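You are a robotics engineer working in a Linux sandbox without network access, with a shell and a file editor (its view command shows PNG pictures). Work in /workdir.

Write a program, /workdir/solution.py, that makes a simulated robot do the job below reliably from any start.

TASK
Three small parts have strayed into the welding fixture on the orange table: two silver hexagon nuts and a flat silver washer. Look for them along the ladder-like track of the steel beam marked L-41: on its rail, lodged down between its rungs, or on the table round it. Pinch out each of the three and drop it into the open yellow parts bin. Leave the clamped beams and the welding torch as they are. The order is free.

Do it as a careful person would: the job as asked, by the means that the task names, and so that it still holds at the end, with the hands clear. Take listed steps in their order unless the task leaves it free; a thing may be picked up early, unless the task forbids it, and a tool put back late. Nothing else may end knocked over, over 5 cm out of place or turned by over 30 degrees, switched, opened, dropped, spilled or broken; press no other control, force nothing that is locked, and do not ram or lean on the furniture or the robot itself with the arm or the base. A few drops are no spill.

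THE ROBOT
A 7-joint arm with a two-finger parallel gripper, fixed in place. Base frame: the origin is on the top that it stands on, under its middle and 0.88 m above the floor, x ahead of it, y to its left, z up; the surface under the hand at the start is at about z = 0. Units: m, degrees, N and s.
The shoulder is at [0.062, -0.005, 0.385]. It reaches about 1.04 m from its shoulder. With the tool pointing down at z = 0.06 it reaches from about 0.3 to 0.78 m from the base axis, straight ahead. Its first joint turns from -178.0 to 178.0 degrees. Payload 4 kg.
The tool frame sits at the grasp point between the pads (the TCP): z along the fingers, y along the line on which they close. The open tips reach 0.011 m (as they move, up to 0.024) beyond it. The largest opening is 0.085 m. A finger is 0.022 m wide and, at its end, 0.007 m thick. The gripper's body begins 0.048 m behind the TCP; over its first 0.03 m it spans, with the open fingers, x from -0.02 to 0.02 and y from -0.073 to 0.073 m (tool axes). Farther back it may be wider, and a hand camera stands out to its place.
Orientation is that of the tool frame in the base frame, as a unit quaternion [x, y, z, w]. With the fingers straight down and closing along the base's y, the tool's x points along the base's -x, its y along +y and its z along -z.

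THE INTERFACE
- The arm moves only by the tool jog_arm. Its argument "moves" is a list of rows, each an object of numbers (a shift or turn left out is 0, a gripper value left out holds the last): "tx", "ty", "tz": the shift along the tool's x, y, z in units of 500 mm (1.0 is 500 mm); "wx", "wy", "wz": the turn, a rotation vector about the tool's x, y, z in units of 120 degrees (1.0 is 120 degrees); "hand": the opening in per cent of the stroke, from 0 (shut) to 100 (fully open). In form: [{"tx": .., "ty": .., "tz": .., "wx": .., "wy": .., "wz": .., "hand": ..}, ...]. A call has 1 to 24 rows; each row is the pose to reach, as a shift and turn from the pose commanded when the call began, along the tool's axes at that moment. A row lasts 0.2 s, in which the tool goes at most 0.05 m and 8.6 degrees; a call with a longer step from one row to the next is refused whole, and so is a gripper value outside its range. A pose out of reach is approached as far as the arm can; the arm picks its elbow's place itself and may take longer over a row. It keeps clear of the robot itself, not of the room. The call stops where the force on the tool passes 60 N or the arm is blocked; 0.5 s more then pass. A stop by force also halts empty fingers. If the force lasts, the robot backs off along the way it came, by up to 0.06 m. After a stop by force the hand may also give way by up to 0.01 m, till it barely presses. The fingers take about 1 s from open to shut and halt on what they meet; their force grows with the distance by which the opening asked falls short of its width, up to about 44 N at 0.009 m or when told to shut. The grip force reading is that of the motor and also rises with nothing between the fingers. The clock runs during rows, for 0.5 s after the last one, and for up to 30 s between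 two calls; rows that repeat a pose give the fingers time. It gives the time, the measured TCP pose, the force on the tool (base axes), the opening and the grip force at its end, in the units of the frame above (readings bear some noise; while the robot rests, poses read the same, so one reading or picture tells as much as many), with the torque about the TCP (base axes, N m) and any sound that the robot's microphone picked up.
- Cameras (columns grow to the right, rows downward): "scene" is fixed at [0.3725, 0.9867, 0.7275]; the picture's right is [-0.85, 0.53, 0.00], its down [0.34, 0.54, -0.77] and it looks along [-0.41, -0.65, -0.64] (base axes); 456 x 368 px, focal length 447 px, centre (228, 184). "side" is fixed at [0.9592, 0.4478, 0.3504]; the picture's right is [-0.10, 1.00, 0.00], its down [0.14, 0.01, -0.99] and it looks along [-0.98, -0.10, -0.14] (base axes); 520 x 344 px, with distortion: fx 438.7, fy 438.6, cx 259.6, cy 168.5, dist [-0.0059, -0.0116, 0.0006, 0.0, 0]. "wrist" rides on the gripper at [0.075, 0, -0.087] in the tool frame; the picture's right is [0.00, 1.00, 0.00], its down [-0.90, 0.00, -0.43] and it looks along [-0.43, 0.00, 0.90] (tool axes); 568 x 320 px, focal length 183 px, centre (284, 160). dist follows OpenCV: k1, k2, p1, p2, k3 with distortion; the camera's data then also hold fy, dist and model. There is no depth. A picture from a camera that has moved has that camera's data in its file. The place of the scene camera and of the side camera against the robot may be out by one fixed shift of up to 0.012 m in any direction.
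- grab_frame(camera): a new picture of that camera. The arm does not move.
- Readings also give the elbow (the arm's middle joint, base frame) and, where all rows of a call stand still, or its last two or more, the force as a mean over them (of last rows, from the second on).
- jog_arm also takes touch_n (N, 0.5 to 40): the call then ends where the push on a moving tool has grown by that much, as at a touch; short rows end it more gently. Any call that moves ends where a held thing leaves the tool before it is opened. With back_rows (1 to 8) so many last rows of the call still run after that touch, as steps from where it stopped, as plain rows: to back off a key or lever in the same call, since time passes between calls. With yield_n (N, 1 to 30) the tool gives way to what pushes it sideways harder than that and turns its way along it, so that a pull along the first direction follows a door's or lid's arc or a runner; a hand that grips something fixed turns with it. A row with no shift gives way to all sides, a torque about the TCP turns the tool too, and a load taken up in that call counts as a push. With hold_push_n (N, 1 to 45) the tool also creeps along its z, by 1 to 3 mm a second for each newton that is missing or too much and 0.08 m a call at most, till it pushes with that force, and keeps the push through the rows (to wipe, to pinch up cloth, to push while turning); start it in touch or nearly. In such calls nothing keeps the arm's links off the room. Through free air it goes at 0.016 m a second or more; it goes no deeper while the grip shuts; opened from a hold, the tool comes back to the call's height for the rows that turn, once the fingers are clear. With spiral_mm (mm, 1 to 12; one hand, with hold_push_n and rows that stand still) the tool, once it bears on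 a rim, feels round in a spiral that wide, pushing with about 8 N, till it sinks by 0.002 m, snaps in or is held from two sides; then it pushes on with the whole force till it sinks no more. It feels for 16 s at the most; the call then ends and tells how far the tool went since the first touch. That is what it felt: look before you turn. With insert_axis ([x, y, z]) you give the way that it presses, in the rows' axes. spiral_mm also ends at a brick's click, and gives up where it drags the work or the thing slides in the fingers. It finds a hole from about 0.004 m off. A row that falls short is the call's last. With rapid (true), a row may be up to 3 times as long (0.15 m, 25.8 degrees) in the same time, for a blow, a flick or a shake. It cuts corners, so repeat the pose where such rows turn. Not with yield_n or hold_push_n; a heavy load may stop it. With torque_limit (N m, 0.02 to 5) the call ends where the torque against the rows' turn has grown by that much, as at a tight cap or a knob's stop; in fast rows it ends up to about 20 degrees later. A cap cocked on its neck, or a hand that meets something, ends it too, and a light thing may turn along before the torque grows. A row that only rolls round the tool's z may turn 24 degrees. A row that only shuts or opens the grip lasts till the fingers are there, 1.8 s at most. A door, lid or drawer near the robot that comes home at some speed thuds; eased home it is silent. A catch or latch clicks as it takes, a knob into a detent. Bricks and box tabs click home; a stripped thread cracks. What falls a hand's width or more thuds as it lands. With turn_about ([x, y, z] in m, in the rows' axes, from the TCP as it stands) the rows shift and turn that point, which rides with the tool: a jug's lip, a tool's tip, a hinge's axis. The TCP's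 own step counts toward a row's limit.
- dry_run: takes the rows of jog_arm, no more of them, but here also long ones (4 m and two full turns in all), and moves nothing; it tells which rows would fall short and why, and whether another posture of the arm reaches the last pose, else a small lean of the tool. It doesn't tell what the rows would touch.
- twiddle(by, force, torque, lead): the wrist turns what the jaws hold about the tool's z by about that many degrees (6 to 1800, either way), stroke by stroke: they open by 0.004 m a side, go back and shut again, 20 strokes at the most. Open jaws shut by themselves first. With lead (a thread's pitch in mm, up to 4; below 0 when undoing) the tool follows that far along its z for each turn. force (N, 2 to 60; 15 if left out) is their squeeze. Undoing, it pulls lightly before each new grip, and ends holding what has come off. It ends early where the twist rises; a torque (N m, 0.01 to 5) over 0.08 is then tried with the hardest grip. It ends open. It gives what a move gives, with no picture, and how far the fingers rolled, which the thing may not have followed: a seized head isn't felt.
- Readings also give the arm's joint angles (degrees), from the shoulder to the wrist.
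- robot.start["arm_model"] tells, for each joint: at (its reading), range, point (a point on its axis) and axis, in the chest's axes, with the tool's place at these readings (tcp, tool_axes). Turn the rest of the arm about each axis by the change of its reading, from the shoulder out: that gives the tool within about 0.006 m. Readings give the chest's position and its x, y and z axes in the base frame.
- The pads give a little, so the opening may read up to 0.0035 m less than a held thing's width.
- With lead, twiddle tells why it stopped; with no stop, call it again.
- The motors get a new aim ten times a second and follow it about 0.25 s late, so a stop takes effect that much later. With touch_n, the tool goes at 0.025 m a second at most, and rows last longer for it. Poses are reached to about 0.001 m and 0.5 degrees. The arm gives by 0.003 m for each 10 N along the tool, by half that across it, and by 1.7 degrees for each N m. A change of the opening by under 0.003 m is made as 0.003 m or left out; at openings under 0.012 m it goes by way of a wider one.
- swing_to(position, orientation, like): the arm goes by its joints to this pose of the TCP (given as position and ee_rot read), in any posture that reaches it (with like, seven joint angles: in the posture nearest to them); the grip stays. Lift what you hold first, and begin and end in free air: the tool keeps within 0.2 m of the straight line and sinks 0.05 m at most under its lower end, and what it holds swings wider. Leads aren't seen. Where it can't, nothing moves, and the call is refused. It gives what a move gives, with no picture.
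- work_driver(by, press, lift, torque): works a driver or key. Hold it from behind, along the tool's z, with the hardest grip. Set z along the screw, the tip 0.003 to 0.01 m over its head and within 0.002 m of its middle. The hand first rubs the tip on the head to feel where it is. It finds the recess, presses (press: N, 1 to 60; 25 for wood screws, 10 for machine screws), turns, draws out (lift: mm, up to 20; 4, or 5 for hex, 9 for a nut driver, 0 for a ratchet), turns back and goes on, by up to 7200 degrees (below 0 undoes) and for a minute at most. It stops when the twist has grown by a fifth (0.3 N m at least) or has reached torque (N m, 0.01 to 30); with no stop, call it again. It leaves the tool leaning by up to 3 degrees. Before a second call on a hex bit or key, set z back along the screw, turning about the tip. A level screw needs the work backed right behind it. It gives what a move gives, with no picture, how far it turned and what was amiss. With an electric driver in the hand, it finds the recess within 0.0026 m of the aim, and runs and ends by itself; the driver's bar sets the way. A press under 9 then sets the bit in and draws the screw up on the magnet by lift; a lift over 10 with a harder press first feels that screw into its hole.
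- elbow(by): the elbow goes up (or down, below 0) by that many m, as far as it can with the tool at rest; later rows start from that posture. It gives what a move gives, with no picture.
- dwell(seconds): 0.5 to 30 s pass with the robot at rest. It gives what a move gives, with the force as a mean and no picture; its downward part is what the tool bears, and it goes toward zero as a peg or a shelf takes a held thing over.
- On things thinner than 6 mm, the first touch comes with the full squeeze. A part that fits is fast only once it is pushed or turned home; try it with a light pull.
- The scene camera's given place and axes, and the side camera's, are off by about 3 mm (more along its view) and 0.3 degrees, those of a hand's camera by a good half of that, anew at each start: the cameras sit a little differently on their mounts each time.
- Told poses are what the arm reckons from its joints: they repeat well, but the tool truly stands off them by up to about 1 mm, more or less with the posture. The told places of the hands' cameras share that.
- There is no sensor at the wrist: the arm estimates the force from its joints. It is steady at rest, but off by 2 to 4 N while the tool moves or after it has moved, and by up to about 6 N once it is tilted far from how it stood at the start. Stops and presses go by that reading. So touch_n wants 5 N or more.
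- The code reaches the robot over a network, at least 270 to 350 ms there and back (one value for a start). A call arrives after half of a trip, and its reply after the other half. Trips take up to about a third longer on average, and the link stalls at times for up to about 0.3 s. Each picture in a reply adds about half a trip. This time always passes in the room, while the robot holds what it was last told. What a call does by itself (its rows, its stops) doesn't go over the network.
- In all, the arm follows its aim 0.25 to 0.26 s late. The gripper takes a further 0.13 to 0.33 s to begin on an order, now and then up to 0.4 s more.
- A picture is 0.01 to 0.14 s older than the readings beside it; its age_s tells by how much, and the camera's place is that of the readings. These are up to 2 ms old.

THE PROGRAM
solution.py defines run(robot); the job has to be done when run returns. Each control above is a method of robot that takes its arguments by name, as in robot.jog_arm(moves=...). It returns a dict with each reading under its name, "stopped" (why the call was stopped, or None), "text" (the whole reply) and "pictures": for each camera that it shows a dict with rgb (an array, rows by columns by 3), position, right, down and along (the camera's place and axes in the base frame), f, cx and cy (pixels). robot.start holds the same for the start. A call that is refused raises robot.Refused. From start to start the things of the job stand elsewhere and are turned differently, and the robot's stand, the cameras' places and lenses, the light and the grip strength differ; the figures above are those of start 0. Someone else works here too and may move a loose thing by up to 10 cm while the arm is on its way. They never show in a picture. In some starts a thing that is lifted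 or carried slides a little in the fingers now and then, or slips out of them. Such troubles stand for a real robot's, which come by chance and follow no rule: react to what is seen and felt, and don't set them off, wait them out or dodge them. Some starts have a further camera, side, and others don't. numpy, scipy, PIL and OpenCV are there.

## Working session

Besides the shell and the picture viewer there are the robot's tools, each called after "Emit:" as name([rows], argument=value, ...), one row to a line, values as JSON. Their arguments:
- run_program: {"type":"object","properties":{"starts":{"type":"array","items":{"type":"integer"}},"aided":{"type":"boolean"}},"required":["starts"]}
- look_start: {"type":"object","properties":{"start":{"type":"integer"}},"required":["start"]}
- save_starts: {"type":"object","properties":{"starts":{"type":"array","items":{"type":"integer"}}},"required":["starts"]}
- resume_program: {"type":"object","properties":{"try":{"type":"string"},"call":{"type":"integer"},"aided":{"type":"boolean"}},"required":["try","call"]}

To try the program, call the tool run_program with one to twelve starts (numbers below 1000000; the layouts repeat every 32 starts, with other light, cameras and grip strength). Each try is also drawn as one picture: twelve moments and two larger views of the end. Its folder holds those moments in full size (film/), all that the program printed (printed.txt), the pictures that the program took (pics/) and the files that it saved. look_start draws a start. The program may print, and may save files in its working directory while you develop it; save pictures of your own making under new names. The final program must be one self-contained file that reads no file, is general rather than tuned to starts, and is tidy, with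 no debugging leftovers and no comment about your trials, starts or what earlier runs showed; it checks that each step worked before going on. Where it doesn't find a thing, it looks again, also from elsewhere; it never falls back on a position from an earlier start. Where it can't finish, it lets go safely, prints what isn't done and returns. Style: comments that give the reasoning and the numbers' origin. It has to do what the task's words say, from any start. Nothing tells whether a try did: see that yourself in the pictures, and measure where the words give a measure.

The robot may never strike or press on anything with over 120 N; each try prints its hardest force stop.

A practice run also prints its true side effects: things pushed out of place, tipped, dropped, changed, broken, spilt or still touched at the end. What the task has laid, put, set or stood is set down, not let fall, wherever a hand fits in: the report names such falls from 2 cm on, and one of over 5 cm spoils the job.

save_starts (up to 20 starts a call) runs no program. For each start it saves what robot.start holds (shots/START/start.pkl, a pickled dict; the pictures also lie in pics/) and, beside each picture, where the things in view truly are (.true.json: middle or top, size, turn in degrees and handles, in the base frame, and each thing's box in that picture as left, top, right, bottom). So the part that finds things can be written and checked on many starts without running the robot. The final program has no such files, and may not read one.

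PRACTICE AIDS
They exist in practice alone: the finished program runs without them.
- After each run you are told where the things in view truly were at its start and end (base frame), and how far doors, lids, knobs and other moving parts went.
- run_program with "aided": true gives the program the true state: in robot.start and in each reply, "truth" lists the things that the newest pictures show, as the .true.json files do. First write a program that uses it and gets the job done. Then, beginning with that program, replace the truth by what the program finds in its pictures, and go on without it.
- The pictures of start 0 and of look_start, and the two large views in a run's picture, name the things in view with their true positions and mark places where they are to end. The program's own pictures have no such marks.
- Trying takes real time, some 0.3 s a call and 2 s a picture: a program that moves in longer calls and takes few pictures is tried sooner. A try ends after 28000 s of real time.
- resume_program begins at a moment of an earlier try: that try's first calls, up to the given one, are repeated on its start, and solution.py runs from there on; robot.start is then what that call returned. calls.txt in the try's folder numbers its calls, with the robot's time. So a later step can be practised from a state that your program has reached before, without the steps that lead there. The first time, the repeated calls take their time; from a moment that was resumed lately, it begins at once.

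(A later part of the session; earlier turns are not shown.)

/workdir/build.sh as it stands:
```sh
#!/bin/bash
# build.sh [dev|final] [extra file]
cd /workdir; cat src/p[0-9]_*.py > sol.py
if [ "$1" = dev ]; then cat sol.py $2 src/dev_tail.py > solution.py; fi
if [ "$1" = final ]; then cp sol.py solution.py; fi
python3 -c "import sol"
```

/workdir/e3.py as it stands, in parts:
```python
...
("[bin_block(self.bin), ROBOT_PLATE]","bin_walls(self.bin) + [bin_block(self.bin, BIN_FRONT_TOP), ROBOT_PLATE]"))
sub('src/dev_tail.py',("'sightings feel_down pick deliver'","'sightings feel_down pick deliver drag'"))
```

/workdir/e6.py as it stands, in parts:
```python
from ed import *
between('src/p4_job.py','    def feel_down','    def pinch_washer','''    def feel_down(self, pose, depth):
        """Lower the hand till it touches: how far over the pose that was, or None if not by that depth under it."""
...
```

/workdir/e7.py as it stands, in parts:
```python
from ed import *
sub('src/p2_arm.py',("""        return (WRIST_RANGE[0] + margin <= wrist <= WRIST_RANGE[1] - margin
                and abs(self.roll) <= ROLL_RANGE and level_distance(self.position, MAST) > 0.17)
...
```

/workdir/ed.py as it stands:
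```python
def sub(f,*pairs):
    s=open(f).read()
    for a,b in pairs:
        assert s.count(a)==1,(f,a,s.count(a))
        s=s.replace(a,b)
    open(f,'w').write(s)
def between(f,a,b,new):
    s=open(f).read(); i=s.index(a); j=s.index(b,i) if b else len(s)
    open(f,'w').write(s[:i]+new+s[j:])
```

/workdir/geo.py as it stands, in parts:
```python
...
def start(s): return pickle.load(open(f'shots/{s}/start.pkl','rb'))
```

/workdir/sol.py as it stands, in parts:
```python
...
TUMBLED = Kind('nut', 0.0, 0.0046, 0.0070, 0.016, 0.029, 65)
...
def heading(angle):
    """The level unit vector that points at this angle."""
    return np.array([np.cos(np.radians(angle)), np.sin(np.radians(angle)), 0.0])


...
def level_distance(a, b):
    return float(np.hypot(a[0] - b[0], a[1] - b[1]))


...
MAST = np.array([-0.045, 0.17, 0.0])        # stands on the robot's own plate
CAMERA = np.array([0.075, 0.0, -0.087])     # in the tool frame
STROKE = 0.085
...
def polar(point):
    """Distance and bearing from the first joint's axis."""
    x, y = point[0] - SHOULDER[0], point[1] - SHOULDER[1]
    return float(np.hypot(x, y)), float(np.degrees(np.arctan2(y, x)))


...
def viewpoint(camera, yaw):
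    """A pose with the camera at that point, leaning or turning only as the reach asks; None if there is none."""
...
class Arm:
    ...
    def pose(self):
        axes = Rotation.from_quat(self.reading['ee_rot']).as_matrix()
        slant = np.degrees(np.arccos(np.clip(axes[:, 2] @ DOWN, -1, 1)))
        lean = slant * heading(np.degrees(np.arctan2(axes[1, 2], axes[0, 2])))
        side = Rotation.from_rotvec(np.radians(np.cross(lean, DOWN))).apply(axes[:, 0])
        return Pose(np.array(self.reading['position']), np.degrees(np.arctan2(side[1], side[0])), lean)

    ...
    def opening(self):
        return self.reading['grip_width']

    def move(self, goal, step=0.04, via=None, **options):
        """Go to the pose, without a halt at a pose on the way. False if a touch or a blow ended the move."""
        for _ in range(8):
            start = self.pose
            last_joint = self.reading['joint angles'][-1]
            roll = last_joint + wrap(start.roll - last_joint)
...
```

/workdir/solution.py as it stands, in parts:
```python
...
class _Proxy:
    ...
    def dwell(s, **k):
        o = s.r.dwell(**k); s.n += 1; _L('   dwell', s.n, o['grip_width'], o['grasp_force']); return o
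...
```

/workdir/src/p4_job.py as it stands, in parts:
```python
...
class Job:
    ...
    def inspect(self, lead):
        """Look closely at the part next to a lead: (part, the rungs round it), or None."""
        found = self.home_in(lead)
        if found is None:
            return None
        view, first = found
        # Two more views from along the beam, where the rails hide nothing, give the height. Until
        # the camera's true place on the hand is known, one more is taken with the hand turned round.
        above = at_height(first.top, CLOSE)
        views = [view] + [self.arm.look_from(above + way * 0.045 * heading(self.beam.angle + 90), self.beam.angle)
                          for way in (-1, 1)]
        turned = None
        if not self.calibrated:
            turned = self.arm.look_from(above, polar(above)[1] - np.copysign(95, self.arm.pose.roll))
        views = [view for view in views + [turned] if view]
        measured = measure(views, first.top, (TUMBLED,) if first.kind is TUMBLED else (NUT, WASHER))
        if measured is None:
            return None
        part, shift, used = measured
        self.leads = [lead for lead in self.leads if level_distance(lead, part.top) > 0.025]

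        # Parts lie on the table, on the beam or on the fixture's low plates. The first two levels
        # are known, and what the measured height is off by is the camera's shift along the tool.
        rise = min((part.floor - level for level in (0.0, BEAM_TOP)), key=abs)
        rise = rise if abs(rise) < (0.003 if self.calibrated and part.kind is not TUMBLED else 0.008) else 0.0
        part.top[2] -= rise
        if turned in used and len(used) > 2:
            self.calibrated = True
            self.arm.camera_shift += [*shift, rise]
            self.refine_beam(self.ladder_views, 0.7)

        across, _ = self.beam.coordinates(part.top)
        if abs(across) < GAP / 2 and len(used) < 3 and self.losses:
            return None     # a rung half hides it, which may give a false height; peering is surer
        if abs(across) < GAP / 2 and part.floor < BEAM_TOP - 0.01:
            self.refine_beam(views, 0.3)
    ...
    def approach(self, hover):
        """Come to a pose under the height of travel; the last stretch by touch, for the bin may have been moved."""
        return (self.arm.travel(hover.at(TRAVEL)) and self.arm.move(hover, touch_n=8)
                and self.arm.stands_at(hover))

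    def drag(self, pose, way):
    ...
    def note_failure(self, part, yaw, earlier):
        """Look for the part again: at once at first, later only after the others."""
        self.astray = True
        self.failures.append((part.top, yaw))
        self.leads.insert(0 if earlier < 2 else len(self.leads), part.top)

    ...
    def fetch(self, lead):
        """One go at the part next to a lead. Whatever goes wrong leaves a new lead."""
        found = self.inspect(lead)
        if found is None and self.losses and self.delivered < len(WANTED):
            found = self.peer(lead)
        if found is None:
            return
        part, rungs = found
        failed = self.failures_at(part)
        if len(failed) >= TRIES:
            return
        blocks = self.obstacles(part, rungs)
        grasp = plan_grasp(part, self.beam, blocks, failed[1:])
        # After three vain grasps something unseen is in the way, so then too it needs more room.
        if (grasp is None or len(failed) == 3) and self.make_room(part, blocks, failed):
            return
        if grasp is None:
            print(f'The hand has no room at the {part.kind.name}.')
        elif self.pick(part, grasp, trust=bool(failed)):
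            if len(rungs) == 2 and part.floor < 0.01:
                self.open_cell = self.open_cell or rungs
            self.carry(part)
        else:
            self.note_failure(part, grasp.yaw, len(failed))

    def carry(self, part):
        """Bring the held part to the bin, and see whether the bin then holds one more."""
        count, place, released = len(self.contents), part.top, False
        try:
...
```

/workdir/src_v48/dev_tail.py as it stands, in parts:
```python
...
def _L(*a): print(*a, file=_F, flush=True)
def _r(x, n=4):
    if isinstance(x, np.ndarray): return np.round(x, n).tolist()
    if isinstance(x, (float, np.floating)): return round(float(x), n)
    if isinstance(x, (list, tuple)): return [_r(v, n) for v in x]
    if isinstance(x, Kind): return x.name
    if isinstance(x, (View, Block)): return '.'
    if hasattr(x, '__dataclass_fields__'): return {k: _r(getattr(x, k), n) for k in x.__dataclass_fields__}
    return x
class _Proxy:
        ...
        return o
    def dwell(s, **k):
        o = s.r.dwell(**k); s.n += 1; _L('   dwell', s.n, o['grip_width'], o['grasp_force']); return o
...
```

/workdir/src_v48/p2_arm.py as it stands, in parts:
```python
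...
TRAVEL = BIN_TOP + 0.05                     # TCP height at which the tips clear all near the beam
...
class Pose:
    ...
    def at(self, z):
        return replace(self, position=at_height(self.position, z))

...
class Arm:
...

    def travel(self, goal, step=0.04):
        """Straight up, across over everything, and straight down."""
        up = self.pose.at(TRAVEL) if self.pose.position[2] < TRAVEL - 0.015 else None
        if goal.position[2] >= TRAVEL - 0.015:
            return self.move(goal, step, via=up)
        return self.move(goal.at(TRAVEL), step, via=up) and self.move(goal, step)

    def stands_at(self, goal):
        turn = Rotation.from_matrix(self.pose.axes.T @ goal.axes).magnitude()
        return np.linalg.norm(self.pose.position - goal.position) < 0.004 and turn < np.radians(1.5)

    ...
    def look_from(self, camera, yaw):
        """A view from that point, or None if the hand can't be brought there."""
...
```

View /workdir/runs/048_start102/film.png

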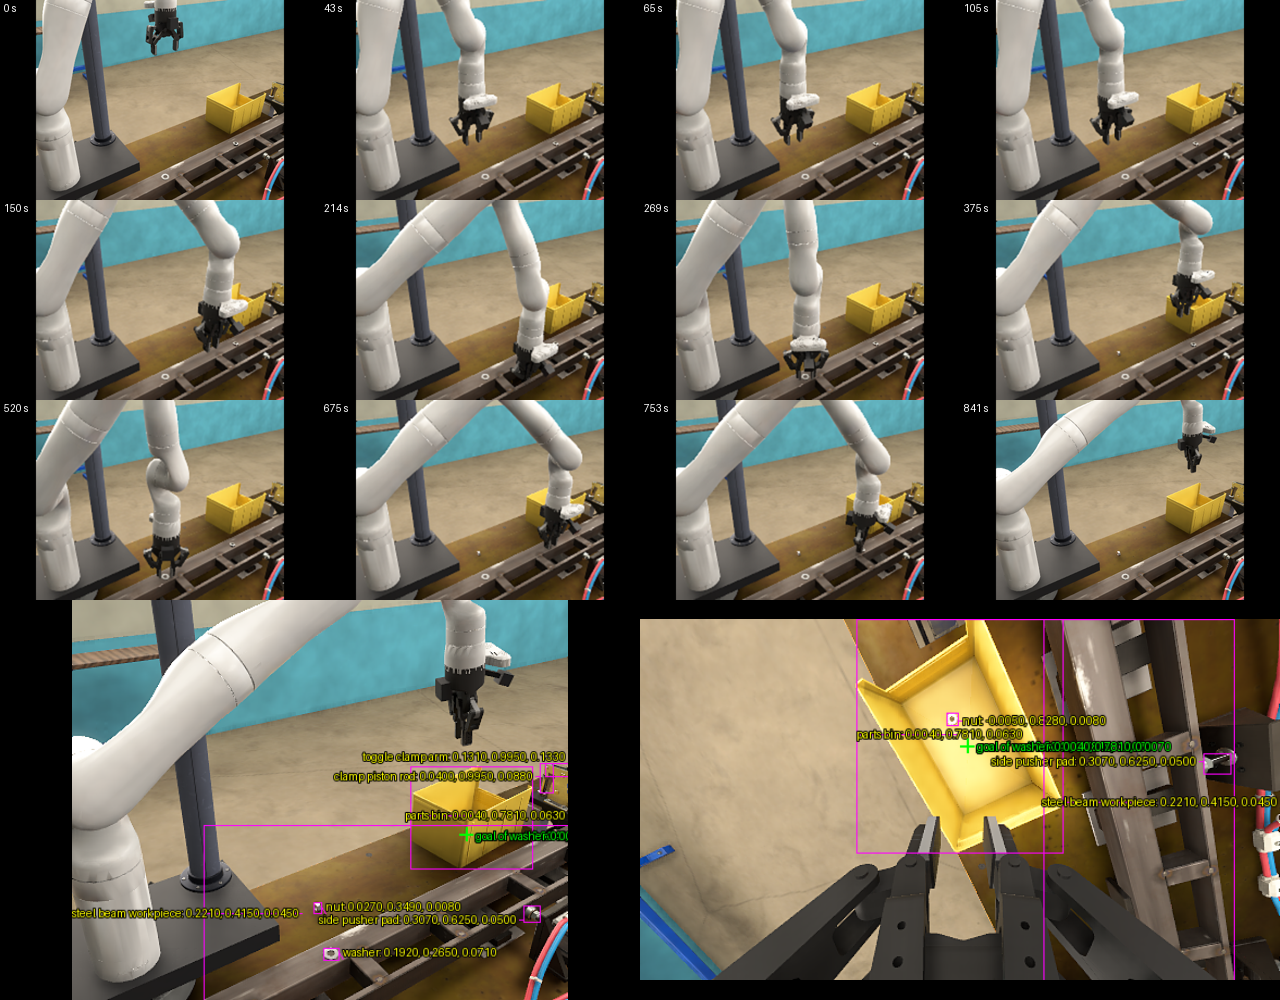

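```bash
cd /workdir && cat > src/x_cur.py <<'E'
def run(robot):
    arm = Arm(robot)
    def show(n):
        r = arm.reading; print(n, r['position'], [round(j) for j in r['joint angles']], r['elbow'], r.get('stopped'), '|', r['text'].split('\n')[-1][:200])
    arm.reading = robot.dwell(seconds=0.5); show('start')
    goal = viewpoint(np.array([0.15, 0.265, 0.27]), 0.0)
    print(goal, arm.move(goal)); show('moved')
    arm.reading = robot.elbow(by=0.3); show('elbow')
    print(arm.move(goal)); show('moved')
    arm.reading = robot.elbow(by=0.3); show('elbow')
    for cam in ([0.195, 0.22, 0.27], [0.195, 0.31, 0.27], [0.0, 0.78, 0.37], [0.195, 0.265, 0.27]):
        goal = viewpoint(np.array(cam), 0.0); print(goal.position.round(3), arm.move(goal)); show('moved')
E
cat sol.py src/x_cur.py > solution.py; python3 - <<'E'
import pickle,glob,re
import numpy as np
# start postures of saved starts
out=[]
for f in sorted(glob.glob('/workdir/shots/*/start.pkl')):
    s=pickle.load(open(f,'rb')); p=s['position']; out.append((f.split('/')[-2],round(np.degrees(np.arctan2(p[1],p[0]-0.06))),round(s['joint angles'][0]),round(s['joint angles'][2])))
print(out)
E
```

```text
[('0', 39, 24, -20), ('1', 120, 79, -58), ('10', 16, -31, -74), ('11', 80, 76, -5), ('12', 32, 19, -21), ('13', 67, 65, -2), ('14', 98, 95, -5), ('15', 47, 42, -8), ('16', 93, 90, -5), ('17', 87, 89, 4), ('18', 122, 97, -43), ('19', 61, 58, -4), ('2', 74, 71, -4), ('20', 86, 83, -4), ('21', 87, 84, -5), ('22', 56, 53, -4), ('23', 106, 89, -22), ('24', 25, 3, -38), ('25', 71, 66, -7), ('26', 45, 47, 2), ('27', 70, 73, 5), ('28', 74, 71, -5), ('29', 120, 97, -37), ('3', 118, 79, -54), ('30', -58, -48, 16), ('31', 30, 12, -29), ('32', 43, 34, -12), ('33', 108, 97, -17), ('34', 80, 77, -4), ('35', 111, 84, -35), ('36',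 52, 49, -4), ('37', 60, 56, -5), ('38', 94, 91, -3), ('39', 60, 58, -3), ('4', 105, 97, -12), ('5', 63, 59, -4), ('6', 46, 40, -8), ('7', 81, 77, -5), ('8', 63, 61, -3), ('9', 38, 31, -12)]
```

Emit:
resume_program(try="049_start102", call=14)

```text
start 102: the program ran to its end; ended at 41 s after 9 calls; force stops 0; side effects: none; picture: runs/050_start102/film.png
truly, at the start (base frame, m): nut middle [0.235, 0.4, 0.004], turned -90.0 degrees; parts bin middle [0.004, 0.781, 0.063], turned -175.0 degrees; nut middle [0.202, 0.565, 0.074], turned -90.0 degrees; washer middle [0.192, 0.265, 0.071], turned -90.0 degrees; steel beam workpiece middle [0.221, 0.415, 0.045], turned -90.0 degrees
truly, at the end (base frame, m): nut middle [0.235, 0.4, 0.004], turned -90.0 degrees; parts bin middle [0.004, 0.781, 0.063], turned -175.0 degrees; nut middle [0.202, 0.565, 0.074], turned -90.0 degrees; washer middle [0.192, 0.265, 0.071], turned -90.0 degrees; steel beam workpiece middle [0.221, 0.415, 0.045], turned -90.0 degrees; side pusher pad middle [0.307, 0.165, 0.05], slid to 0.001 (shut -0.022, open 0.003); welding torch trigger middle [0.38, 0.025, 0.017], slid to -0.0 (shut 0.0, open 0.004); welding torch middle [0.369, -0.013, 0.016], turned -50.0 degrees; side pusher pad middle [0.307, 0.625, 0.05], slid to 0.001 (shut -0.022, open 0.003); side pusher valve lever middle [-0.191, 0.049, -0.032], turned to 50.0 degrees (shut -50.0, open 50.0)
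truly, parts that move: side pusher pad slides from -22 (shut) to 3 (open) mm: 1 at the start, 1 to 1 on the way, 1 at the end; clamp piston rod slides from -4 (shut) to 50 (open) mm: -0.1 at the start, -0.1 to -0.1 on the way, -0.1 at the end; toggle clamp arm turns from -3 (shut) to 78 (open) degrees: -0.1 at the start, -0.1 to -0.1 on the way, -0.1 at the end; welding torch trigger slides from 0 (shut) to 4 (open) mm: -0 at the start, -0 to -0 on the way, -0 at the end; side pusher valve lever turns from -50 (shut) to 50 (open) degrees: 50 at the start, 50 to 50 on the way, 50 at the end
start [0.165, 0.3702, 0.2432] [94, 24, 27, 113, -14, 47, -60] [0.0531, 0.171, 0.769] None | stops so far: 1
Pose(position=array([0.08504809, 0.3025    , 0.183     ]), yaw=-30.0, lean=array([0., 0., 0.])) True
moved [0.1603, 0.3673, 0.2403] [95, 24, 27, 114, -14, 46, -62] [0.051, 0.171, 0.769] None | stops so far: 1
elbow [0.1604, 0.3673, 0.2404] [95, 24, 27, 114, -14, 46, -61] [0.051, 0.171, 0.769] None | stops so far: 1
True
moved [0.1598, 0.3664, 0.239] [95, 24, 27, 114, -15, 46, -62] [0.051, 0.171, 0.769] None | stops so far: 1
elbow [0.1599, 0.3665, 0.239] [95, 24, 27, 114, -15, 46, -62] [0.051, 0.171, 0.769] None | stops so far: 1
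[0.118 0.217 0.184] True
moved [0.1599, 0.3665, 0.239] [95, 24, 27, 114, -15, 46, -62] [0.051, 0.171, 0.769] None | stops so far: 1
[0.12  0.31  0.183] True
moved [0.1599, 0.3665, 0.239] [95, 24, 27, 114, -15, 46, -62] [0.051, 0.171, 0.769] None | stops so far: 1
[-0.039  0.731  0.274] True
moved [-0.0396, 0.7299, 0.2732] [100, 62, 10, 30, -9, 79, -35] [-0.0001, 0.366, 0.584] None | stops so far: 1
[0.12  0.265 0.183] True
moved [0.1191, 0.2651, 0.1816] [84, 20, 8, 137, -8, 23, -68] [0.0811, 0.144, 0.7799] None | stops so far: 1
```

```bash
cd /workdir && cat > src/x_cur.py <<'E'
def run(robot):
    arm = Arm(robot)
    def show(n):
        r = arm.reading; print(n, r['position'], [round(j) for j in r['joint angles']], r['elbow'], r.get('stopped'), '|', r['text'].split('stops so far')[-1][:300], r['time'])
    arm.reading = robot.dwell(seconds=0.5); show('start')
    goal = viewpoint(np.array([0.195, 0.22, 0.27]), 0.0)
    print(goal, arm.move(goal)); show('moved'); print(list(arm.reading))
    arm.reading = robot.elbow(by=0.02); show('elbow'); print(arm.reading['text'][-300:])
    j = arm.reading['joint angles']; b = polar(arm.pose.position)[1]
    like = [b, j[1], 0, j[3], 0, j[5], arm.pose.roll]
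    try:
        arm.reading = robot.swing_to(position=arm.reading['position'], orientation=arm.reading['ee_rot'], like=like); show('swing')
    except robot.Refused as e: print('refused', e)
    print(arm.move(goal)); show('moved')
    for cam in ([0.195, 0.31, 0.27], [0.195, 0.265, 0.27]):
        goal = viewpoint(np.array(cam), 0.0); print(goal.position.round(3), arm.move(goal)); show('moved')
E
cat sol.py src/x_cur.py > solution.py
```

```text
(no output)
```

Emit:
resume_program(try="049_start102", call=14)

```text
start 102: the program ran to its end; ended at 36 s after 7 calls; force stops 0; side effects: none; picture: runs/051_start102/film.png
truly, at the start (base frame, m): nut middle [0.235, 0.4, 0.004], turned -90.0 degrees; parts bin middle [0.004, 0.781, 0.063], turned -175.0 degrees; nut middle [0.202, 0.565, 0.074], turned -90.0 degrees; washer middle [0.192, 0.265, 0.071], turned -90.0 degrees; steel beam workpiece middle [0.221, 0.415, 0.045], turned -90.0 degrees
truly, at the end (base frame, m): nut middle [0.235, 0.4, 0.004], turned -90.0 degrees; parts bin middle [0.004, 0.781, 0.063], turned -175.0 degrees; nut middle [0.202, 0.565, 0.074], turned -90.0 degrees; washer middle [0.192, 0.265, 0.071], turned -90.0 degrees; steel beam workpiece middle [0.221, 0.415, 0.045], turned -90.0 degrees; side pusher pad middle [0.307, 0.165, 0.05], slid to 0.001 (shut -0.022, open 0.003); welding torch trigger middle [0.38, 0.025, 0.017], slid to -0.0 (shut 0.0, open 0.004); welding torch middle [0.369, -0.013, 0.016], turned -50.0 degrees; side pusher pad middle [0.307, 0.625, 0.05], slid to 0.001 (shut -0.022, open 0.003); side pusher valve lever middle [-0.191, 0.049, -0.032], turned to 50.0 degrees (shut -50.0, open 50.0)
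truly, parts that move: side pusher pad slides from -22 (shut) to 3 (open) mm: 1 at the start, 1 to 1 on the way, 1 at the end; welding torch trigger slides from 0 (shut) to 4 (open) mm: -0 at the start, -0 to -0 on the way, -0 at the end; side pusher valve lever turns from -50 (shut) to 50 (open) degrees: 50 at the start, 50 to 50 on the way, 50 at the end
start [0.165, 0.3702, 0.2432] [94, 24, 27, 113, -14, 47, -60] [0.0531, 0.171, 0.769] None | : 1 27.2
Pose(position=array([0.11842449, 0.2174325 , 0.18442197]), yaw=0.0, lean=array([-1.04603244, -1.70464546, -0.        ])) True
moved [0.1648, 0.3692, 0.2426] [94, 24, 27, 113, -14, 47, -60] [0.0531, 0.171, 0.769] None | : 1 28.2
['stopped', 'text', 'time', 'position', 'ee_rot', 'force', 'moment', 'grip_width', 'grasp_force', 'joint angles', 'elbow', 'out of reach, approached as far as the arm can', "joints allow a turn about the tool's z of", 'chest position', 'chest axes', 'stops so far', 'pictures']
elbow [0.1647, 0.3693, 0.2427] [94, 24, 27, 113, -14, 47, -60] [0.0531, 0.171, 0.769] None | : 1 29.3
force: [0.9, -0.7, -1.5]
moment: [0.08, 0.19, -0.09]
grip_width: 0.0853
grasp_force: 0.0
joint angles: [94.3, 23.6, 27.0, 113.0, -14.2, 46.6, -59.7]
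elbow: [0.0531, 0.171, 0.769]
chest position: [0.0001, -0.0001, 0.3849]
chest axes: [[1.0, 0.0, 0.0], [0.0, 1.0, 0.0], [0.0, 0.0, 1.0]]
stops so far: 1
swing [0.1647, 0.3698, 0.2433] [76, 22, 2, 112, 0, 45, -74] [0.1052, 0.1539, 0.774] None | : 1 31.5
True
moved [0.1183, 0.2164, 0.184] [74, 17, 0, 142, -2, 23, -72] [0.1, 0.1159, 0.7871] None | : 1 33.5
[0.12  0.31  0.183] True
moved [0.1202, 0.3115, 0.183] [80, 24, 1, 128, -1, 28, -78] [0.0959, 0.167, 0.7698] None | : 1 34.9
[0.12  0.265 0.183] True
moved [0.1197, 0.2635, 0.1832] [78, 20, 1, 137, -1, 23, -76] [0.0961, 0.1381, 0.781] None | : 1 36.1
```

```bash
cd /workdir && python3 - <<'E'
import glob,re,collections
rows=[];body=0
for f in sorted(glob.glob('runs/*/log.txt')):
    if int(f[5:8])<14: continue
    w=None
    for l in open(f):
        m=re.match(r"   jog (\d+) \d+ (\{.*?\}) .*t [\d.]+ \[(.*?)\] F .* \[(-?\d+), (-?\d+), (-?\d+), (-?\d+), (-?\d+), (-?\d+), (-?\d+)\] (.*)",l)
        if not m: continue
        j=[int(m.group(i)) for i in range(4,11)]
        if 'body' in m.group(11): print('BODY',f[5:17],m.group(1),j)
        if 'touch_n' in m.group(2) and "8" in m.group(2) and j[1]<45 and j[0]>70: rows.append((j[0],j[2],j[1],f[5:17],m.group(3)))
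print(len(rows)); rows.sort(reverse=True)
seen=set()
for r in rows:
    if r[3] not in seen and len(seen)<14: seen.add(r[3]); print(r)
E
```

```text
BODY 014_start16/ 1 [89, 22, -6, 85, 2, 72, 85]
BODY 014_start16/ 17 [94, 21, 22, 136, -18, 25, -81]
BODY 017_start20/ 1 [82, 21, -7, 82, 3, 77, 39]
BODY 017_start20/ 3 [83, 22, -7, 82, 3, 77, 36]
BODY 017_start20/ 40 [83, 24, 5, 128, -5, 29, -75]
BODY 019_start61/ 1 [100, 29, -7, 75, 3, 75, 26]
BODY 019_start61/ 3 [100, 29, -7, 75, 3, 75, 25]
BODY 020_start1/l 1 [79, 22, -58, 87, 18, 82, 42]
BODY 021_start1/l 1 [79, 22, -58, 87, 18, 82, 42]
BODY 039_start83/ 189 [94, 24, 42, 136, -33, 29, -30]
BODY 049_start102 1 [99, 28, -10, 76, 5, 77, 37]
66
(133, 138, -60, '019_start56/', '0.5642, -0.2012, 0.0997')
(92, 6, 39, '017_start4/l', '0.0993, 0.4801, 0.1246')
(90, 36, 29, '049_start102', '0.1928, 0.2672, 0.1618')
(87, 34, 43, '027_start75/', '0.2435, 0.3828, 0.1247')
(87, 9, 42, '026_start68/', '0.1288, 0.4524, 0.1256')
(86, 33, 43, '030_start75/', '0.2425, 0.3984, 0.1242')
(83, 27, 41, '019_start60/', '0.2345, 0.3973, 0.1254')
(83, 21, 40, '037_start83/', '0.2232, 0.4467, 0.1678')
(80, 6, 44, '026_start65/', '0.1803, 0.5162, 0.1684')
(80, -5, 40, '025_start4/l', '0.0979, 0.4841, 0.1253')
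(78, 20, 40, '046_start75/', '0.2423, 0.3977, 0.1248')
(78, 19, 40, '026_start72/', '0.2339, 0.3985, 0.1251')
(78, 14, 29, '018_start49/', '0.1902, 0.3157, 0.1625')
(76, 12, 43, '026_start66/', '0.2348, 0.4484, 0.1247')
```

```bash
cd /workdir && cat > /tmp/e.py <<'E'
from ed import *
between('src/p2_arm.py','    def travel(self','    def stands_at(','''    def travel(self, goal):
        """Straight up, and across over everything to a pose no lower than TRAVEL. False if a blow ended the move."""
        up = self.pose.at(TRAVEL) if self.pose.position[2] < TRAVEL - 0.015 else None
        finished = self.move(goal, via=up)
        # With its elbow against the mast the arm stalls, with or without saying so.
        stalled = finished and np.linalg.norm(self.pose.position - goal.position) > 0.008
        if (stalled or "robot's body" in (self.reading['stopped'] or '')) and self.lean_elbow():
            return self.move(goal)
        return finished

    def lean_elbow(self):
        """Lean the elbow about 25 degrees away from the mast, the tool staying in free air. False if it can't."""
        pose, like = self.pose, list(self.reading['joint angles'])
        like[0], like[2] = polar(pose.position)[1] - 25, -30
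        if pose.position[2] > TRAVEL - 0.015:
            with suppress(self.robot.Refused):
                self.reading = self.robot.swing_to(position=self.reading['position'],
                                                   orientation=self.reading['ee_rot'], like=like)
                return True
        return False

    def elbow_near_mast(self):
        first, _, third = self.reading['joint angles'][:3]
        return first > 80 and third > 10

''')
sub('src/p4_job.py',
("""        return (self.arm.travel(hover.at(TRAVEL)) and self.arm.move(hover, touch_n=8)
                and self.arm.stands_at(hover))
""","""        if not self.arm.travel(hover.at(TRAVEL)):
            return False
        if self.arm.elbow_near_mast():      # it could stall the arm lower down, where there is no room to swing it
            self.arm.lean_elbow()
        return self.arm.move(hover, touch_n=8) and self.arm.stands_at(hover)
"""),
("""        views = [view] + [self.arm.look_from(above + way * 0.045 * heading(self.beam.angle + 90), self.beam.angle)
                          for way in (-1, 1)]
""","""        views = [view]
        for way in (-1, 1):
            beside = self.arm.look_from(above + way * 0.045 * heading(self.beam.angle + 90), self.beam.angle)
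            if beside and all(level_distance(beside.origin, other.origin) > 0.01 for other in views):
                views.append(beside)    # unless the arm has stalled: one place tells no height
"""),
("        if turned in used and len(used) > 2:\n","        if turned in used and len(used) > 2 and part.kind is not TUMBLED:\n"),
("""        else:
            self.note_failure(part, grasp.yaw, len(failed))
""","""        else:
            self.note_failure(part, grasp.yaw, len(failed))
            if not self.losses:     # the parts still lie on known levels, so the camera can be measured anew
                self.calibrated = False
"""))
sub('src/dev_tail.py',
("    def dwell(s, **k):","""    def swing_to(s, **k):
        _L('   swing?', s.last['joint angles'], _r(k['like'], 0))
        o = s.r.swing_to(**k); s.n += 1; s.last = o
        _L('   swing', s.n, o['time'], o['position'], [round(j) for j in o['joint angles']], o['stopped']); return o
    def dwell(s, **k):"""))
E
PYTHONPATH=. python3 /tmp/e.py; grep -n "travel(" src/p*.py; grep -n "CLOSE\b" src/p4_job.py | head -3
```

```text
src/p2_arm.py:140:    def travel(self, goal):
src/p2_arm.py:185:        self.travel(pose)
src/p4_job.py:285:        if not self.arm.travel(hover.at(TRAVEL)):
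src/p4_job.py:359:                self.arm.travel(unturned)
src/p4_job.py:360:            stage = self.enter_bin(release, misleading) if self.arm.travel(release.at(TRAVEL)) else 0
src/p4_job.py:379:        self.arm.travel(self.taken_from.at(TRAVEL))
9:OVERVIEW, OVER_BIN, SURVEY, CLOSE = 0.50, 0.37, 0.33, 0.27      # heights of the camera
139:            view = self.arm.look_from(at_height(lead, CLOSE), self.beam.angle)
161:        above = at_height(first.top, CLOSE)
```

```bash
cd /workdir && cat > /tmp/e.py <<'E'
from ed import *
sub('src/p2_arm.py',
("to a pose no lower than TRAVEL. False if a blow ended the move.","to a pose in free air. False if a blow ended the move."),
("goal.position) > 0.008\n","goal.position) > 0.015\n"))
E
PYTHONPATH=. python3 /tmp/e.py; ./build.sh dev
```

```text
(no output)
```

Emit:
run_program(starts=[102,20,61,16], aided=true)

```text
start 102: the program ran to its end; ended at 225 s after 125 calls; force stops 0; side effects: none; picture: runs/052_start102/film.png
truly, at the start (base frame, m): nut middle [0.235, 0.4, 0.004], turned -90.0 degrees; parts bin middle [0.004, 0.781, 0.063], turned -175.0 degrees; nut middle [0.202, 0.565, 0.074], turned -90.0 degrees; washer middle [0.192, 0.265, 0.071], turned -90.0 degrees; steel beam workpiece middle [0.221, 0.415, 0.045], turned -90.0 degrees
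truly, at the end (base frame, m): nut middle [-0.002, 0.84, 0.008], turned 103.0 degrees; parts bin middle [0.004, 0.781, 0.063], turned -175.0 degrees; nut middle [-0.032, 0.772, 0.008], turned 7.0 degrees; washer middle [0.005, 0.805, 0.005], turned -84.0 degrees; steel beam workpiece middle [0.221, 0.415, 0.045], turned -90.0 degrees; side pusher pad middle [0.307, 0.625, 0.05], slid to 0.001 (shut -0.022, open 0.003); side pusher pad middle [0.307, 0.165, 0.05], slid to 0.001 (shut -0.022, open 0.003); steel beam workpiece middle [0.571, 0.415, 0.045], turned -90.0 degrees
truly, parts that move: side pusher pad slides from -22 (shut) to 3 (open) mm: 1 at the start, 1 to 1 on the way, 1 at the end; clamp piston rod slides from -4 (shut) to 50 (open) mm: -0.1 at the start, -0.1 to -0.1 on the way, -0.1 at the end; toggle clamp arm turns from -3 (shut) to 78 (open) degrees: -0.1 at the start, -0.1 to -0.1 on the way, -0.1 at the end; welding torch trigger slides from 0 (shut) to 4 (open) mm: -0 at the start, -0 to -0 on the way, -0 at the end; side pusher valve lever turns from -50 (shut) to 50 (open) degrees: 50 at the start, 50 to 50 on the way, 50 at the end
The jaws found no nut.
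Done: both nuts and the washer lie in the bin.

start 20: the program ran to its end; ended at 168 s after 93 calls; force stops 0; side effects: none; picture: runs/052_start20/film.png
truly, at the start (base frame, m): nut middle [0.235, 0.45, 0.004], turned -90.0 degrees; parts bin middle [0.025, 0.492, 0.063], turned 19.0 degrees; nut middle [0.202, 0.615, 0.074], turned -90.0 degrees; washer middle [0.192, 0.315, 0.071], turned -90.0 degrees; steel beam workpiece middle [0.222, 0.465, 0.045], turned -90.0 degrees
truly, at the end (base frame, m): nut middle [0.038, 0.466, 0.012], turned 4.0 degrees; parts bin middle [0.025, 0.492, 0.063], turned 19.0 degrees; nut middle [0.051, 0.49, 0.008], turned 98.0 degrees; washer middle [0.025, 0.496, 0.005], turned -70.0 degrees; steel beam workpiece middle [0.222, 0.465, 0.045], turned -90.0 degrees
truly, parts that move: side pusher pad slides from -22 (shut) to 3 (open) mm: 1 at the start, 1 to 1 on the way, 1 at the end; toggle clamp arm turns from -3 (shut) to 78 (open) degrees: -0.1 at the start, -0.1 to -0.1 on the way, -0.1 at the end; clamp piston rod slides from -4 (shut) to 50 (open) mm: -0.1 at the start, -0.1 to -0.1 on the way, -0.1 at the end
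Done: both nuts and the washer lie in the bin.

start 61: the program ran to its end; ended at 169 s after 93 calls; force stops 0; side effects: none; picture: runs/052_start61/film.png
truly, at the start (base frame, m): nut middle [0.235, 0.35, 0.004], turned -90.0 degrees; parts bin middle [0.027, 0.676, 0.063], turned -170.0 degrees; nut middle [0.202, 0.515, 0.074], turned -90.0 degrees; washer middle [0.192, 0.215, 0.071], turned -90.0 degrees; steel beam workpiece middle [0.222, 0.365, 0.045], turned -90.0 degrees
truly, at the end (base frame, m): nut middle [-0.003, 0.735, 0.008], turned 89.0 degrees; parts bin middle [0.027, 0.676, 0.063], turned -170.0 degrees; nut middle [0.022, 0.716, 0.008], turned -80.0 degrees; washer middle [0.028, 0.675, 0.005], turned -80.0 degrees; clamp piston rod middle [0.04, 0.945, 0.088], slid to -0.0001 (shut -0.004, open 0.05); toggle clamp arm middle [0.131, 0.945, 0.133], turned to -0.1 degrees (shut -3.0, open 78.0); side pusher pad middle [0.307, 0.575, 0.05], slid to 0.001 (shut -0.022, open 0.003); steel beam workpiece middle [0.222, 0.365, 0.045], turned -90.0 degrees
truly, parts that move: side pusher pad slides from -22 (shut) to 3 (open) mm: 1 at the start, 1 to 1 on the way, 1 at the end; clamp piston rod slides from -4 (shut) to 50 (open) mm: -0.1 at the start, -0.1 to -0.1 on the way, -0.1 at the end; toggle clamp arm turns from -3 (shut) to 78 (open) degrees: -0.1 at the start, -0.1 to -0.1 on the way, -0.1 at the end; welding torch trigger slides from 0 (shut) to 4 (open) mm: -0 at the start, -0 to -0 on the way, -0 at the end
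Done: both nuts and the washer lie in the bin.

start 16: the program ran to its end; ended at 174 s after 93 calls; force stops 0; side effects: none; picture: runs/052_start16/film.png
truly, at the start (base frame, m): nut middle [0.235, 0.4, 0.004], turned -90.0 degrees; parts bin middle [0.006, 0.721, 0.063], turned -100.0 degrees; nut middle [0.202, 0.565, 0.074], turned -90.0 degrees; washer middle [0.192, 0.265, 0.071], turned -90.0 degrees; steel beam workpiece middle [0.222, 0.415, 0.045], turned -90.0 degrees
truly, at the end (base frame, m): nut middle [-0.034, 0.716, 0.012], turned -100.0 degrees; parts bin middle [0.006, 0.721, 0.063], turned -100.0 degrees; nut middle [0.01, 0.749, 0.008], turned -2.0 degrees; washer middle [0.003, 0.702, 0.005], turned -11.0 degrees; steel beam workpiece middle [0.222, 0.415, 0.045], turned -90.0 degrees; side pusher pad middle [0.307, 0.625, 0.05], slid to 0.001 (shut -0.022, open 0.003); side pusher pad middle [0.307, 0.165, 0.05], slid to 0.001 (shut -0.022, open 0.003)
truly, parts that move: side pusher pad slides from -22 (shut) to 3 (open) mm: 1 at the start, 1 to 1 on the way, 1 at the end; toggle clamp arm turns from -3 (shut) to 78 (open) degrees: -0.1 at the start, -0.1 to -0.1 on the way, -0.1 at the end; clamp piston rod slides from -4 (shut) to 50 (open) mm: -0.1 at the start, -0.1 to -0.1 on the way, -0.1 at the end; side pusher valve lever turns from -50 (shut) to 50 (open) degrees: 50 at the start, 50 to 50 on the way, 50 at the end
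Done: both nuts and the washer lie in the bin.
```

```bash
cd /workdir && for s in 102 20 61 16; do echo == $s; grep -B1 -A2 "swing?" runs/052_start$s/log.txt | sed 's/F \[[^]]*\]//' | cut -c1-140; grep "^measure" runs/052_start$s/log.txt | cut -c1-120; done
```

```text
== 102
   jog 1 20 {}  t 1.8 [-0.0737, 0.4812, 0.3764]  0.0853 0.0 [99, 28, -10, 76, 5, 77, 36] he robot's body); the commanded pose is now the mea
   swing? [99.2, 27.9, -10.1, 75.7, 4.8, 76.7, 36.4] [81.0, 28.0, -30, 76.0, 5.0, 77.0, 36.0]
   swing 2 3.6 [-0.0735, 0.481, 0.3757] [90, 30, -27, 75, 13, 78, 30] None
   jog 3 19 {}  t 8.2 [0.0058, 0.6024, 0.4139]  0.0853 0.0 [97, 44, 6, 40, -4, 96, -95]  
--
   jog 51 3 {}  t 93.4 [0.2025, 0.5661, 0.1752]  0.0268 0.0 [81, 50, 10, 74, -9, 58, -69]  
   swing? [81.2, 49.9, 10.4, 73.5, -9.2, 57.7, -69.2] [51.0, 50.0, -30, 74.0, -9.0, 58.0, -69.0]
   swing 52 95.4 [0.2023, 0.5657, 0.1748] [71, 51, -10, 73, 10, 58, -82] None
   jog 53 1 {'touch_n': 8}  t 96.5 [0.2017, 0.5659, 0.1685]  0.0268 0.0 [70, 51, -10, 73, 9, 57, -82]  
measure [{'kind': 'washer', 'top': [0.1922, 0.2658, 0.0732], 'score': 111.553}, [-0.0016, -0.0013], ['.', '.', '.', '.']
measure [{'kind': 'nut', 'top': [0.2019, 0.566, 0.077], 'score': 116.8698}, [0.0, -0.0], ['.', '.', '.']] 0.1s
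measure [{'kind': 'nut', 'top': [0.1813, 0.5001, 0.0768], 'score': 120.3069}, [-0.0, 0.0002], ['.', '.', '.', '.']] 0.1s
measure [{'kind': 'nut', 'top': [0.2356, 0.4004, 0.008], 'score': 173.9301}, [0.0, 0.0], ['.', '.', '.']] 0.1s
== 20
   jog 1 20 {}  t 2.3 [0.0814, 0.4551, 0.3964]  0.0853 0.2 [82, 21, -7, 82, 3, 77, 40] he robot's body); the commanded pose is now the measu
   swing? [82.2, 21.3, -7.3, 82.1, 2.7, 77.0, 39.6] [62.0, 21.0, -30, 82.0, 3.0, 77.0, 40.0]
   swing 2 4.2 [0.0816, 0.4552, 0.3965] [70, 23, -26, 81, 10, 78, 33] None
   jog 3 18 {}  t 8.6 [0.0538, 0.4563, 0.4127]  0.0853 0.1 [79, 22, -18, 80, 6, 80, -105]  
measure [{'kind': 'washer', 'top': [0.1914, 0.3154, 0.076], 'score': 112.4777}, [-0.0015, 0.0017], ['.', '.', '.', '.']]
measure [{'kind': 'nut', 'top': [0.2352, 0.4501, 0.0074], 'score': 194.6464}, [0.0, 0.0], ['.', '.', '.']] 0.1s
measure [{'kind': 'nut', 'top': [0.2016, 0.6157, 0.0768], 'score': 120.9212}, [0.0, -0.0], ['.', '.', '.']] 0.1s
== 61
   jog 1 21 {}  t 2.2 [-0.0658, 0.4905, 0.3632]  0.0851 0.0 [100, 29, -7, 76, 4, 75, 28] he robot's body); the commanded pose is now the mea
   swing? [99.9, 29.1, -7.3, 76.0, 3.6, 75.1, 28.1] [79.0, 29.0, -30, 76.0, 4.0, 75.0, 28.0]
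   swing 2 4.1 [-0.0654, 0.4901, 0.363] [89, 31, -26, 76, 14, 76, 20] None
   jog 3 18 {}  t 8.6 [0.0285, 0.6032, 0.4133]  0.0851 0.1 [95, 44, 6, 40, -4, 96, -96]  
measure [{'kind': 'washer', 'top': [0.1921, 0.2155, 0.073], 'score': 114.5479}, [-0.0014, -0.0008], ['.', '.', '.', '.']
measure [{'kind': 'nut', 'top': [0.2017, 0.5154, 0.0765], 'score': 123.0905}, [0.0, -0.0], ['.', '.', '.']] 0.1s
measure [{'kind': 'nut', 'top': [0.2354, 0.35, 0.0064], 'score': 182.5833}, [0.0, -0.0], ['.', '.', '.']] 0.1s
== 16
   jog 1 20 {}  t 0.9 [0.0347, 0.4584, 0.37]  0.0853 0.0 [89, 22, -6, 85, 2, 72, 85] he robot's body); the commanded pose is now the measure
   swing? [89.3, 22.4, -5.5, 85.2, 2.3, 72.5, 84.9] [68.0, 22.0, -30, 85.0, 2.0, 72.0, 85.0]
   swing 2 2.9 [0.0347, 0.4588, 0.3699] [75, 25, -27, 85, 12, 73, 77] None
   jog 3 20 {}  t 7.8 [0.0168, 0.5841, 0.4075]  0.0853 0.1 [97, 40, 7, 48, -5, 92, -71]  
--
   jog 52 3 {}  t 96.1 [0.2018, 0.5653, 0.1753]  0.0267 0.0 [84, 50, 17, 74, -15, 58, -66]  
   swing? [84.3, 50.1, 16.6, 74.2, -15.1, 57.9, -65.5] [51.0, 50.0, -30, 74.0, -15.0, 58.0, -66.0]
   swing 53 98.3 [0.2016, 0.5654, 0.1752] [72, 50, -8, 73, 7, 57, -81] None
   jog 54 1 {'touch_n': 8}  t 99.4 [0.2021, 0.5652, 0.1683]  0.0267 0.0 [72, 50, -8, 74, 7, 55, -80]  
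measure [{'kind': 'washer', 'top': [0.1915, 0.2647, 0.0721], 'score': 107.2183}, [0.0013, -0.0], ['.', '.', '.', '.']] 0
measure [{'kind': 'nut', 'top': [0.2018, 0.5648, 0.0762], 'score': 125.3333}, [0.0, 0.0001], ['.', '.', '.']] 0.1s
measure [{'kind': 'nut', 'top': [0.2351, 0.3997, 0.0062], 'score': 187.4496}, [0.0, -0.0001], ['.', '.', '.']] 0.1s
```

```bash
cd /workdir && cat > /tmp/e.py <<'E'
from ed import *
between('src/p2_arm.py','    def lean_elbow(self','    def stands_at(','''    def lean_elbow(self):
        """Lean the elbow about 20 degrees away from the mast, with the tool in free air. False if that is no help."""
        if self.pose.position[2] > TRAVEL - 0.015 and self.elbow_bearing > MAST_BEARING - 15:
            like = np.subtract(self.reading['joint angles'], (25, 0, 35, 0, 0, 0, 0)).tolist()
            with suppress(self.robot.Refused):
                self.reading = self.robot.swing_to(position=self.reading['position'],
                                                   orientation=self.reading['ee_rot'], like=like)
                return True
        return False

''')
sub('src/p2_arm.py',
("""CAMERA = np.array([0.075""","""MAST_BEARING = 80                           # from about here on the upper arm may come against it
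CAMERA = np.array([0.075"""),
("""        return self.reading['grip_width']

""","""        return self.reading['grip_width']

    @property
    def elbow_bearing(self):
        return polar(self.reading['elbow'])[1]

"""))
sub('src/p4_job.py',
("""        if self.arm.elbow_near_mast():      # it could stall the arm lower down, where there is no room to swing it
            self.arm.lean_elbow()
""","""        # An elbow that leans toward the mast could stall the arm lower down, where it has no room to swing.
        if self.arm.elbow_bearing > max(MAST_BEARING, polar(hover.position)[1] + 5):
            self.arm.lean_elbow()
"""))
E
PYTHONPATH=. python3 /tmp/e.py; ./build.sh dev; awk 'length>120 {print FILENAME": "FNR}' sol.py
```

```text
(no output)
```

Emit:
resume_program(try="049_start102", call=12)

```text
start 102: the program ran to its end; ended at 213 s after 103 calls; force stops 0; side effects: none; picture: runs/053_start102/film.png
truly, at the start (base frame, m): nut middle [0.235, 0.4, 0.004], turned -90.0 degrees; parts bin middle [0.004, 0.781, 0.063], turned -175.0 degrees; nut middle [0.202, 0.565, 0.074], turned -90.0 degrees; washer middle [0.192, 0.265, 0.071], turned -90.0 degrees; steel beam workpiece middle [0.221, 0.415, 0.045], turned -90.0 degrees
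truly, at the end (base frame, m): nut middle [0.005, 0.708, 0.012], turned -43.0 degrees; parts bin middle [0.004, 0.781, 0.063], turned -175.0 degrees; nut middle [0.015, 0.845, 0.008], turned -136.0 degrees; washer middle [0.004, 0.803, 0.005], turned -84.0 degrees; steel beam workpiece middle [0.221, 0.415, 0.045], turned -90.0 degrees; side pusher pad middle [0.307, 0.625, 0.05], slid to 0.001 (shut -0.022, open 0.003); side pusher pad middle [0.307, 0.165, 0.05], slid to 0.001 (shut -0.022, open 0.003); steel beam workpiece middle [0.571, 0.415, 0.045], turned -90.0 degrees
truly, parts that move: side pusher pad slides from -22 (shut) to 3 (open) mm: 1 at the start, 1 to 1 on the way, 1 at the end; clamp piston rod slides from -4 (shut) to 50 (open) mm: -0.1 at the start, -0.1 to -0.1 on the way, -0.1 at the end; toggle clamp arm turns from -3 (shut) to 78 (open) degrees: -0.1 at the start, -0.1 to -0.1 on the way, -0.1 at the end; welding torch trigger slides from 0 (shut) to 4 (open) mm: -0 at the start, -0 to -0 on the way, -0 at the end; side pusher valve lever turns from -50 (shut) to 50 (open) degrees: 50 at the start, 50 to 50 on the way, 50 at the end
Done: both nuts and the washer lie in the bin.
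```

```bash
cd /workdir && for s in 102; do echo == $s; grep -B1 -A2 "swing?" runs/053_start$s/log.txt | sed 's/F \[[^]]*\]//' | cut -c1-140; grep "^measure" runs/053_start$s/log.txt | cut -c1-120; done; cat > src/x_cur.py <<'E'
def run(robot):
    arm = Arm(robot)
    def show(n):
        r = arm.reading; print(n, r['position'], [round(j) for j in r['joint angles']], r.get('stopped'), r['time'])
    arm.reading = robot.dwell(seconds=0.5); show('start')
    for cam in ([0.195, 0.22, 0.27], [0.195, 0.31, 0.27], [0.195, 0.265, 0.27], [0.12, 0.265, 0.33], [0.0, 0.35, 0.33]):
        goal = viewpoint(np.array(cam), 0.0); print(goal.position.round(3), arm.travel(goal), end=' '); show('moved')
E
cat sol.py src/x_cur.py > solution.py
```

```text
== 102
   jog 13 4 {}  t 46.6 [0.1679, 0.3684, 0.2423]  0.0853 0.2 [93, 24, 26, 113, -14, 47, -59]  
   swing? [93.2, 23.6, 26.2, 112.9, -13.8, 46.7, -59.3] [68.0, 24.0, -9.0, 113.0, -14.0, 47.0, -59.0]
   swing 14 49.1 [0.1677, 0.3687, 0.2424] [75, 23, 1, 112, 0, 46, -73] None
   jog 15 4 {}  t 50.9 [0.1676, 0.2194, 0.2423]  0.0853 0.0 [65, 7, 2, 136, -1, 37, -63]  
measure [{'kind': 'washer', 'top': [0.1923, 0.2658, 0.0726], 'score': 113.1543}, [-0.0014, -0.0012], ['.', '.', '.', '.'
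measure [{'kind': 'nut', 'top': [0.202, 0.5659, 0.0773], 'score': 118.099}, [-0.0001, -0.0], ['.', '.', '.']] 0.1s
measure [{'kind': 'nut', 'top': [0.2358, 0.4004, 0.0068], 'score': 170.0795}, [0.0, 0.0001], ['.', '.', '.']] 0.1s
```

Emit:
resume_program(try="049_start102", call=14)

```text
start 102: the program ran to its end; ended at 44 s after 9 calls; force stops 0; side effects: none; picture: runs/054_start102/film.png
truly, at the start (base frame, m): nut middle [0.235, 0.4, 0.004], turned -90.0 degrees; parts bin middle [0.004, 0.781, 0.063], turned -175.0 degrees; nut middle [0.202, 0.565, 0.074], turned -90.0 degrees; washer middle [0.192, 0.265, 0.071], turned -90.0 degrees; steel beam workpiece middle [0.221, 0.415, 0.045], turned -90.0 degrees
truly, at the end (base frame, m): nut middle [0.235, 0.4, 0.004], turned -90.0 degrees; parts bin middle [0.004, 0.781, 0.063], turned -175.0 degrees; nut middle [0.202, 0.565, 0.074], turned -90.0 degrees; washer middle [0.192, 0.265, 0.071], turned -90.0 degrees; steel beam workpiece middle [0.221, 0.415, 0.045], turned -90.0 degrees; side pusher pad middle [0.307, 0.165, 0.05], slid to 0.001 (shut -0.022, open 0.003); side pusher pad middle [0.307, 0.625, 0.05], slid to 0.001 (shut -0.022, open 0.003)
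truly, parts that move: side pusher pad slides from -22 (shut) to 3 (open) mm: 1 at the start, 1 to 1 on the way, 1 at the end; welding torch trigger slides from 0 (shut) to 4 (open) mm: -0 at the start, -0 to -0 on the way, -0 at the end; side pusher valve lever turns from -50 (shut) to 50 (open) degrees: 50 at the start, 50 to 50 on the way, 50 at the end
start [0.165, 0.3702, 0.2432] [94, 24, 27, 113, -14, 47, -60] None 27.2
[0.118 0.217 0.184] True moved [0.1183, 0.2175, 0.1847] [74, 17, 0, 142, -1, 23, -73] None 32.1
[0.12  0.31  0.183] True moved [0.1192, 0.3106, 0.1823] [80, 24, 1, 128, -1, 28, -78] None 33.5
[0.12  0.265 0.183] True moved [0.1205, 0.2644, 0.1832] [78, 20, 1, 136, 0, 24, -76] None 34.7
[0.056 0.308 0.245] True moved [0.0567, 0.3091, 0.2447] [99, 12, 9, 129, -2, 35, -119] None 36.5
[0.075 0.35  0.243] True moved [0.0754, 0.3497, 0.2429] [56, 24, -41, 118, 22, 45, 70] None 43.5
```

```bash
cd /workdir && ./build.sh final && awk 'length>120 {print FILENAME": "FNR}' solution.py; cp -r src src_v55; cp solution.py my/solution_v55.py; cmp solution.py sol.py
```

```text
(no output)
```

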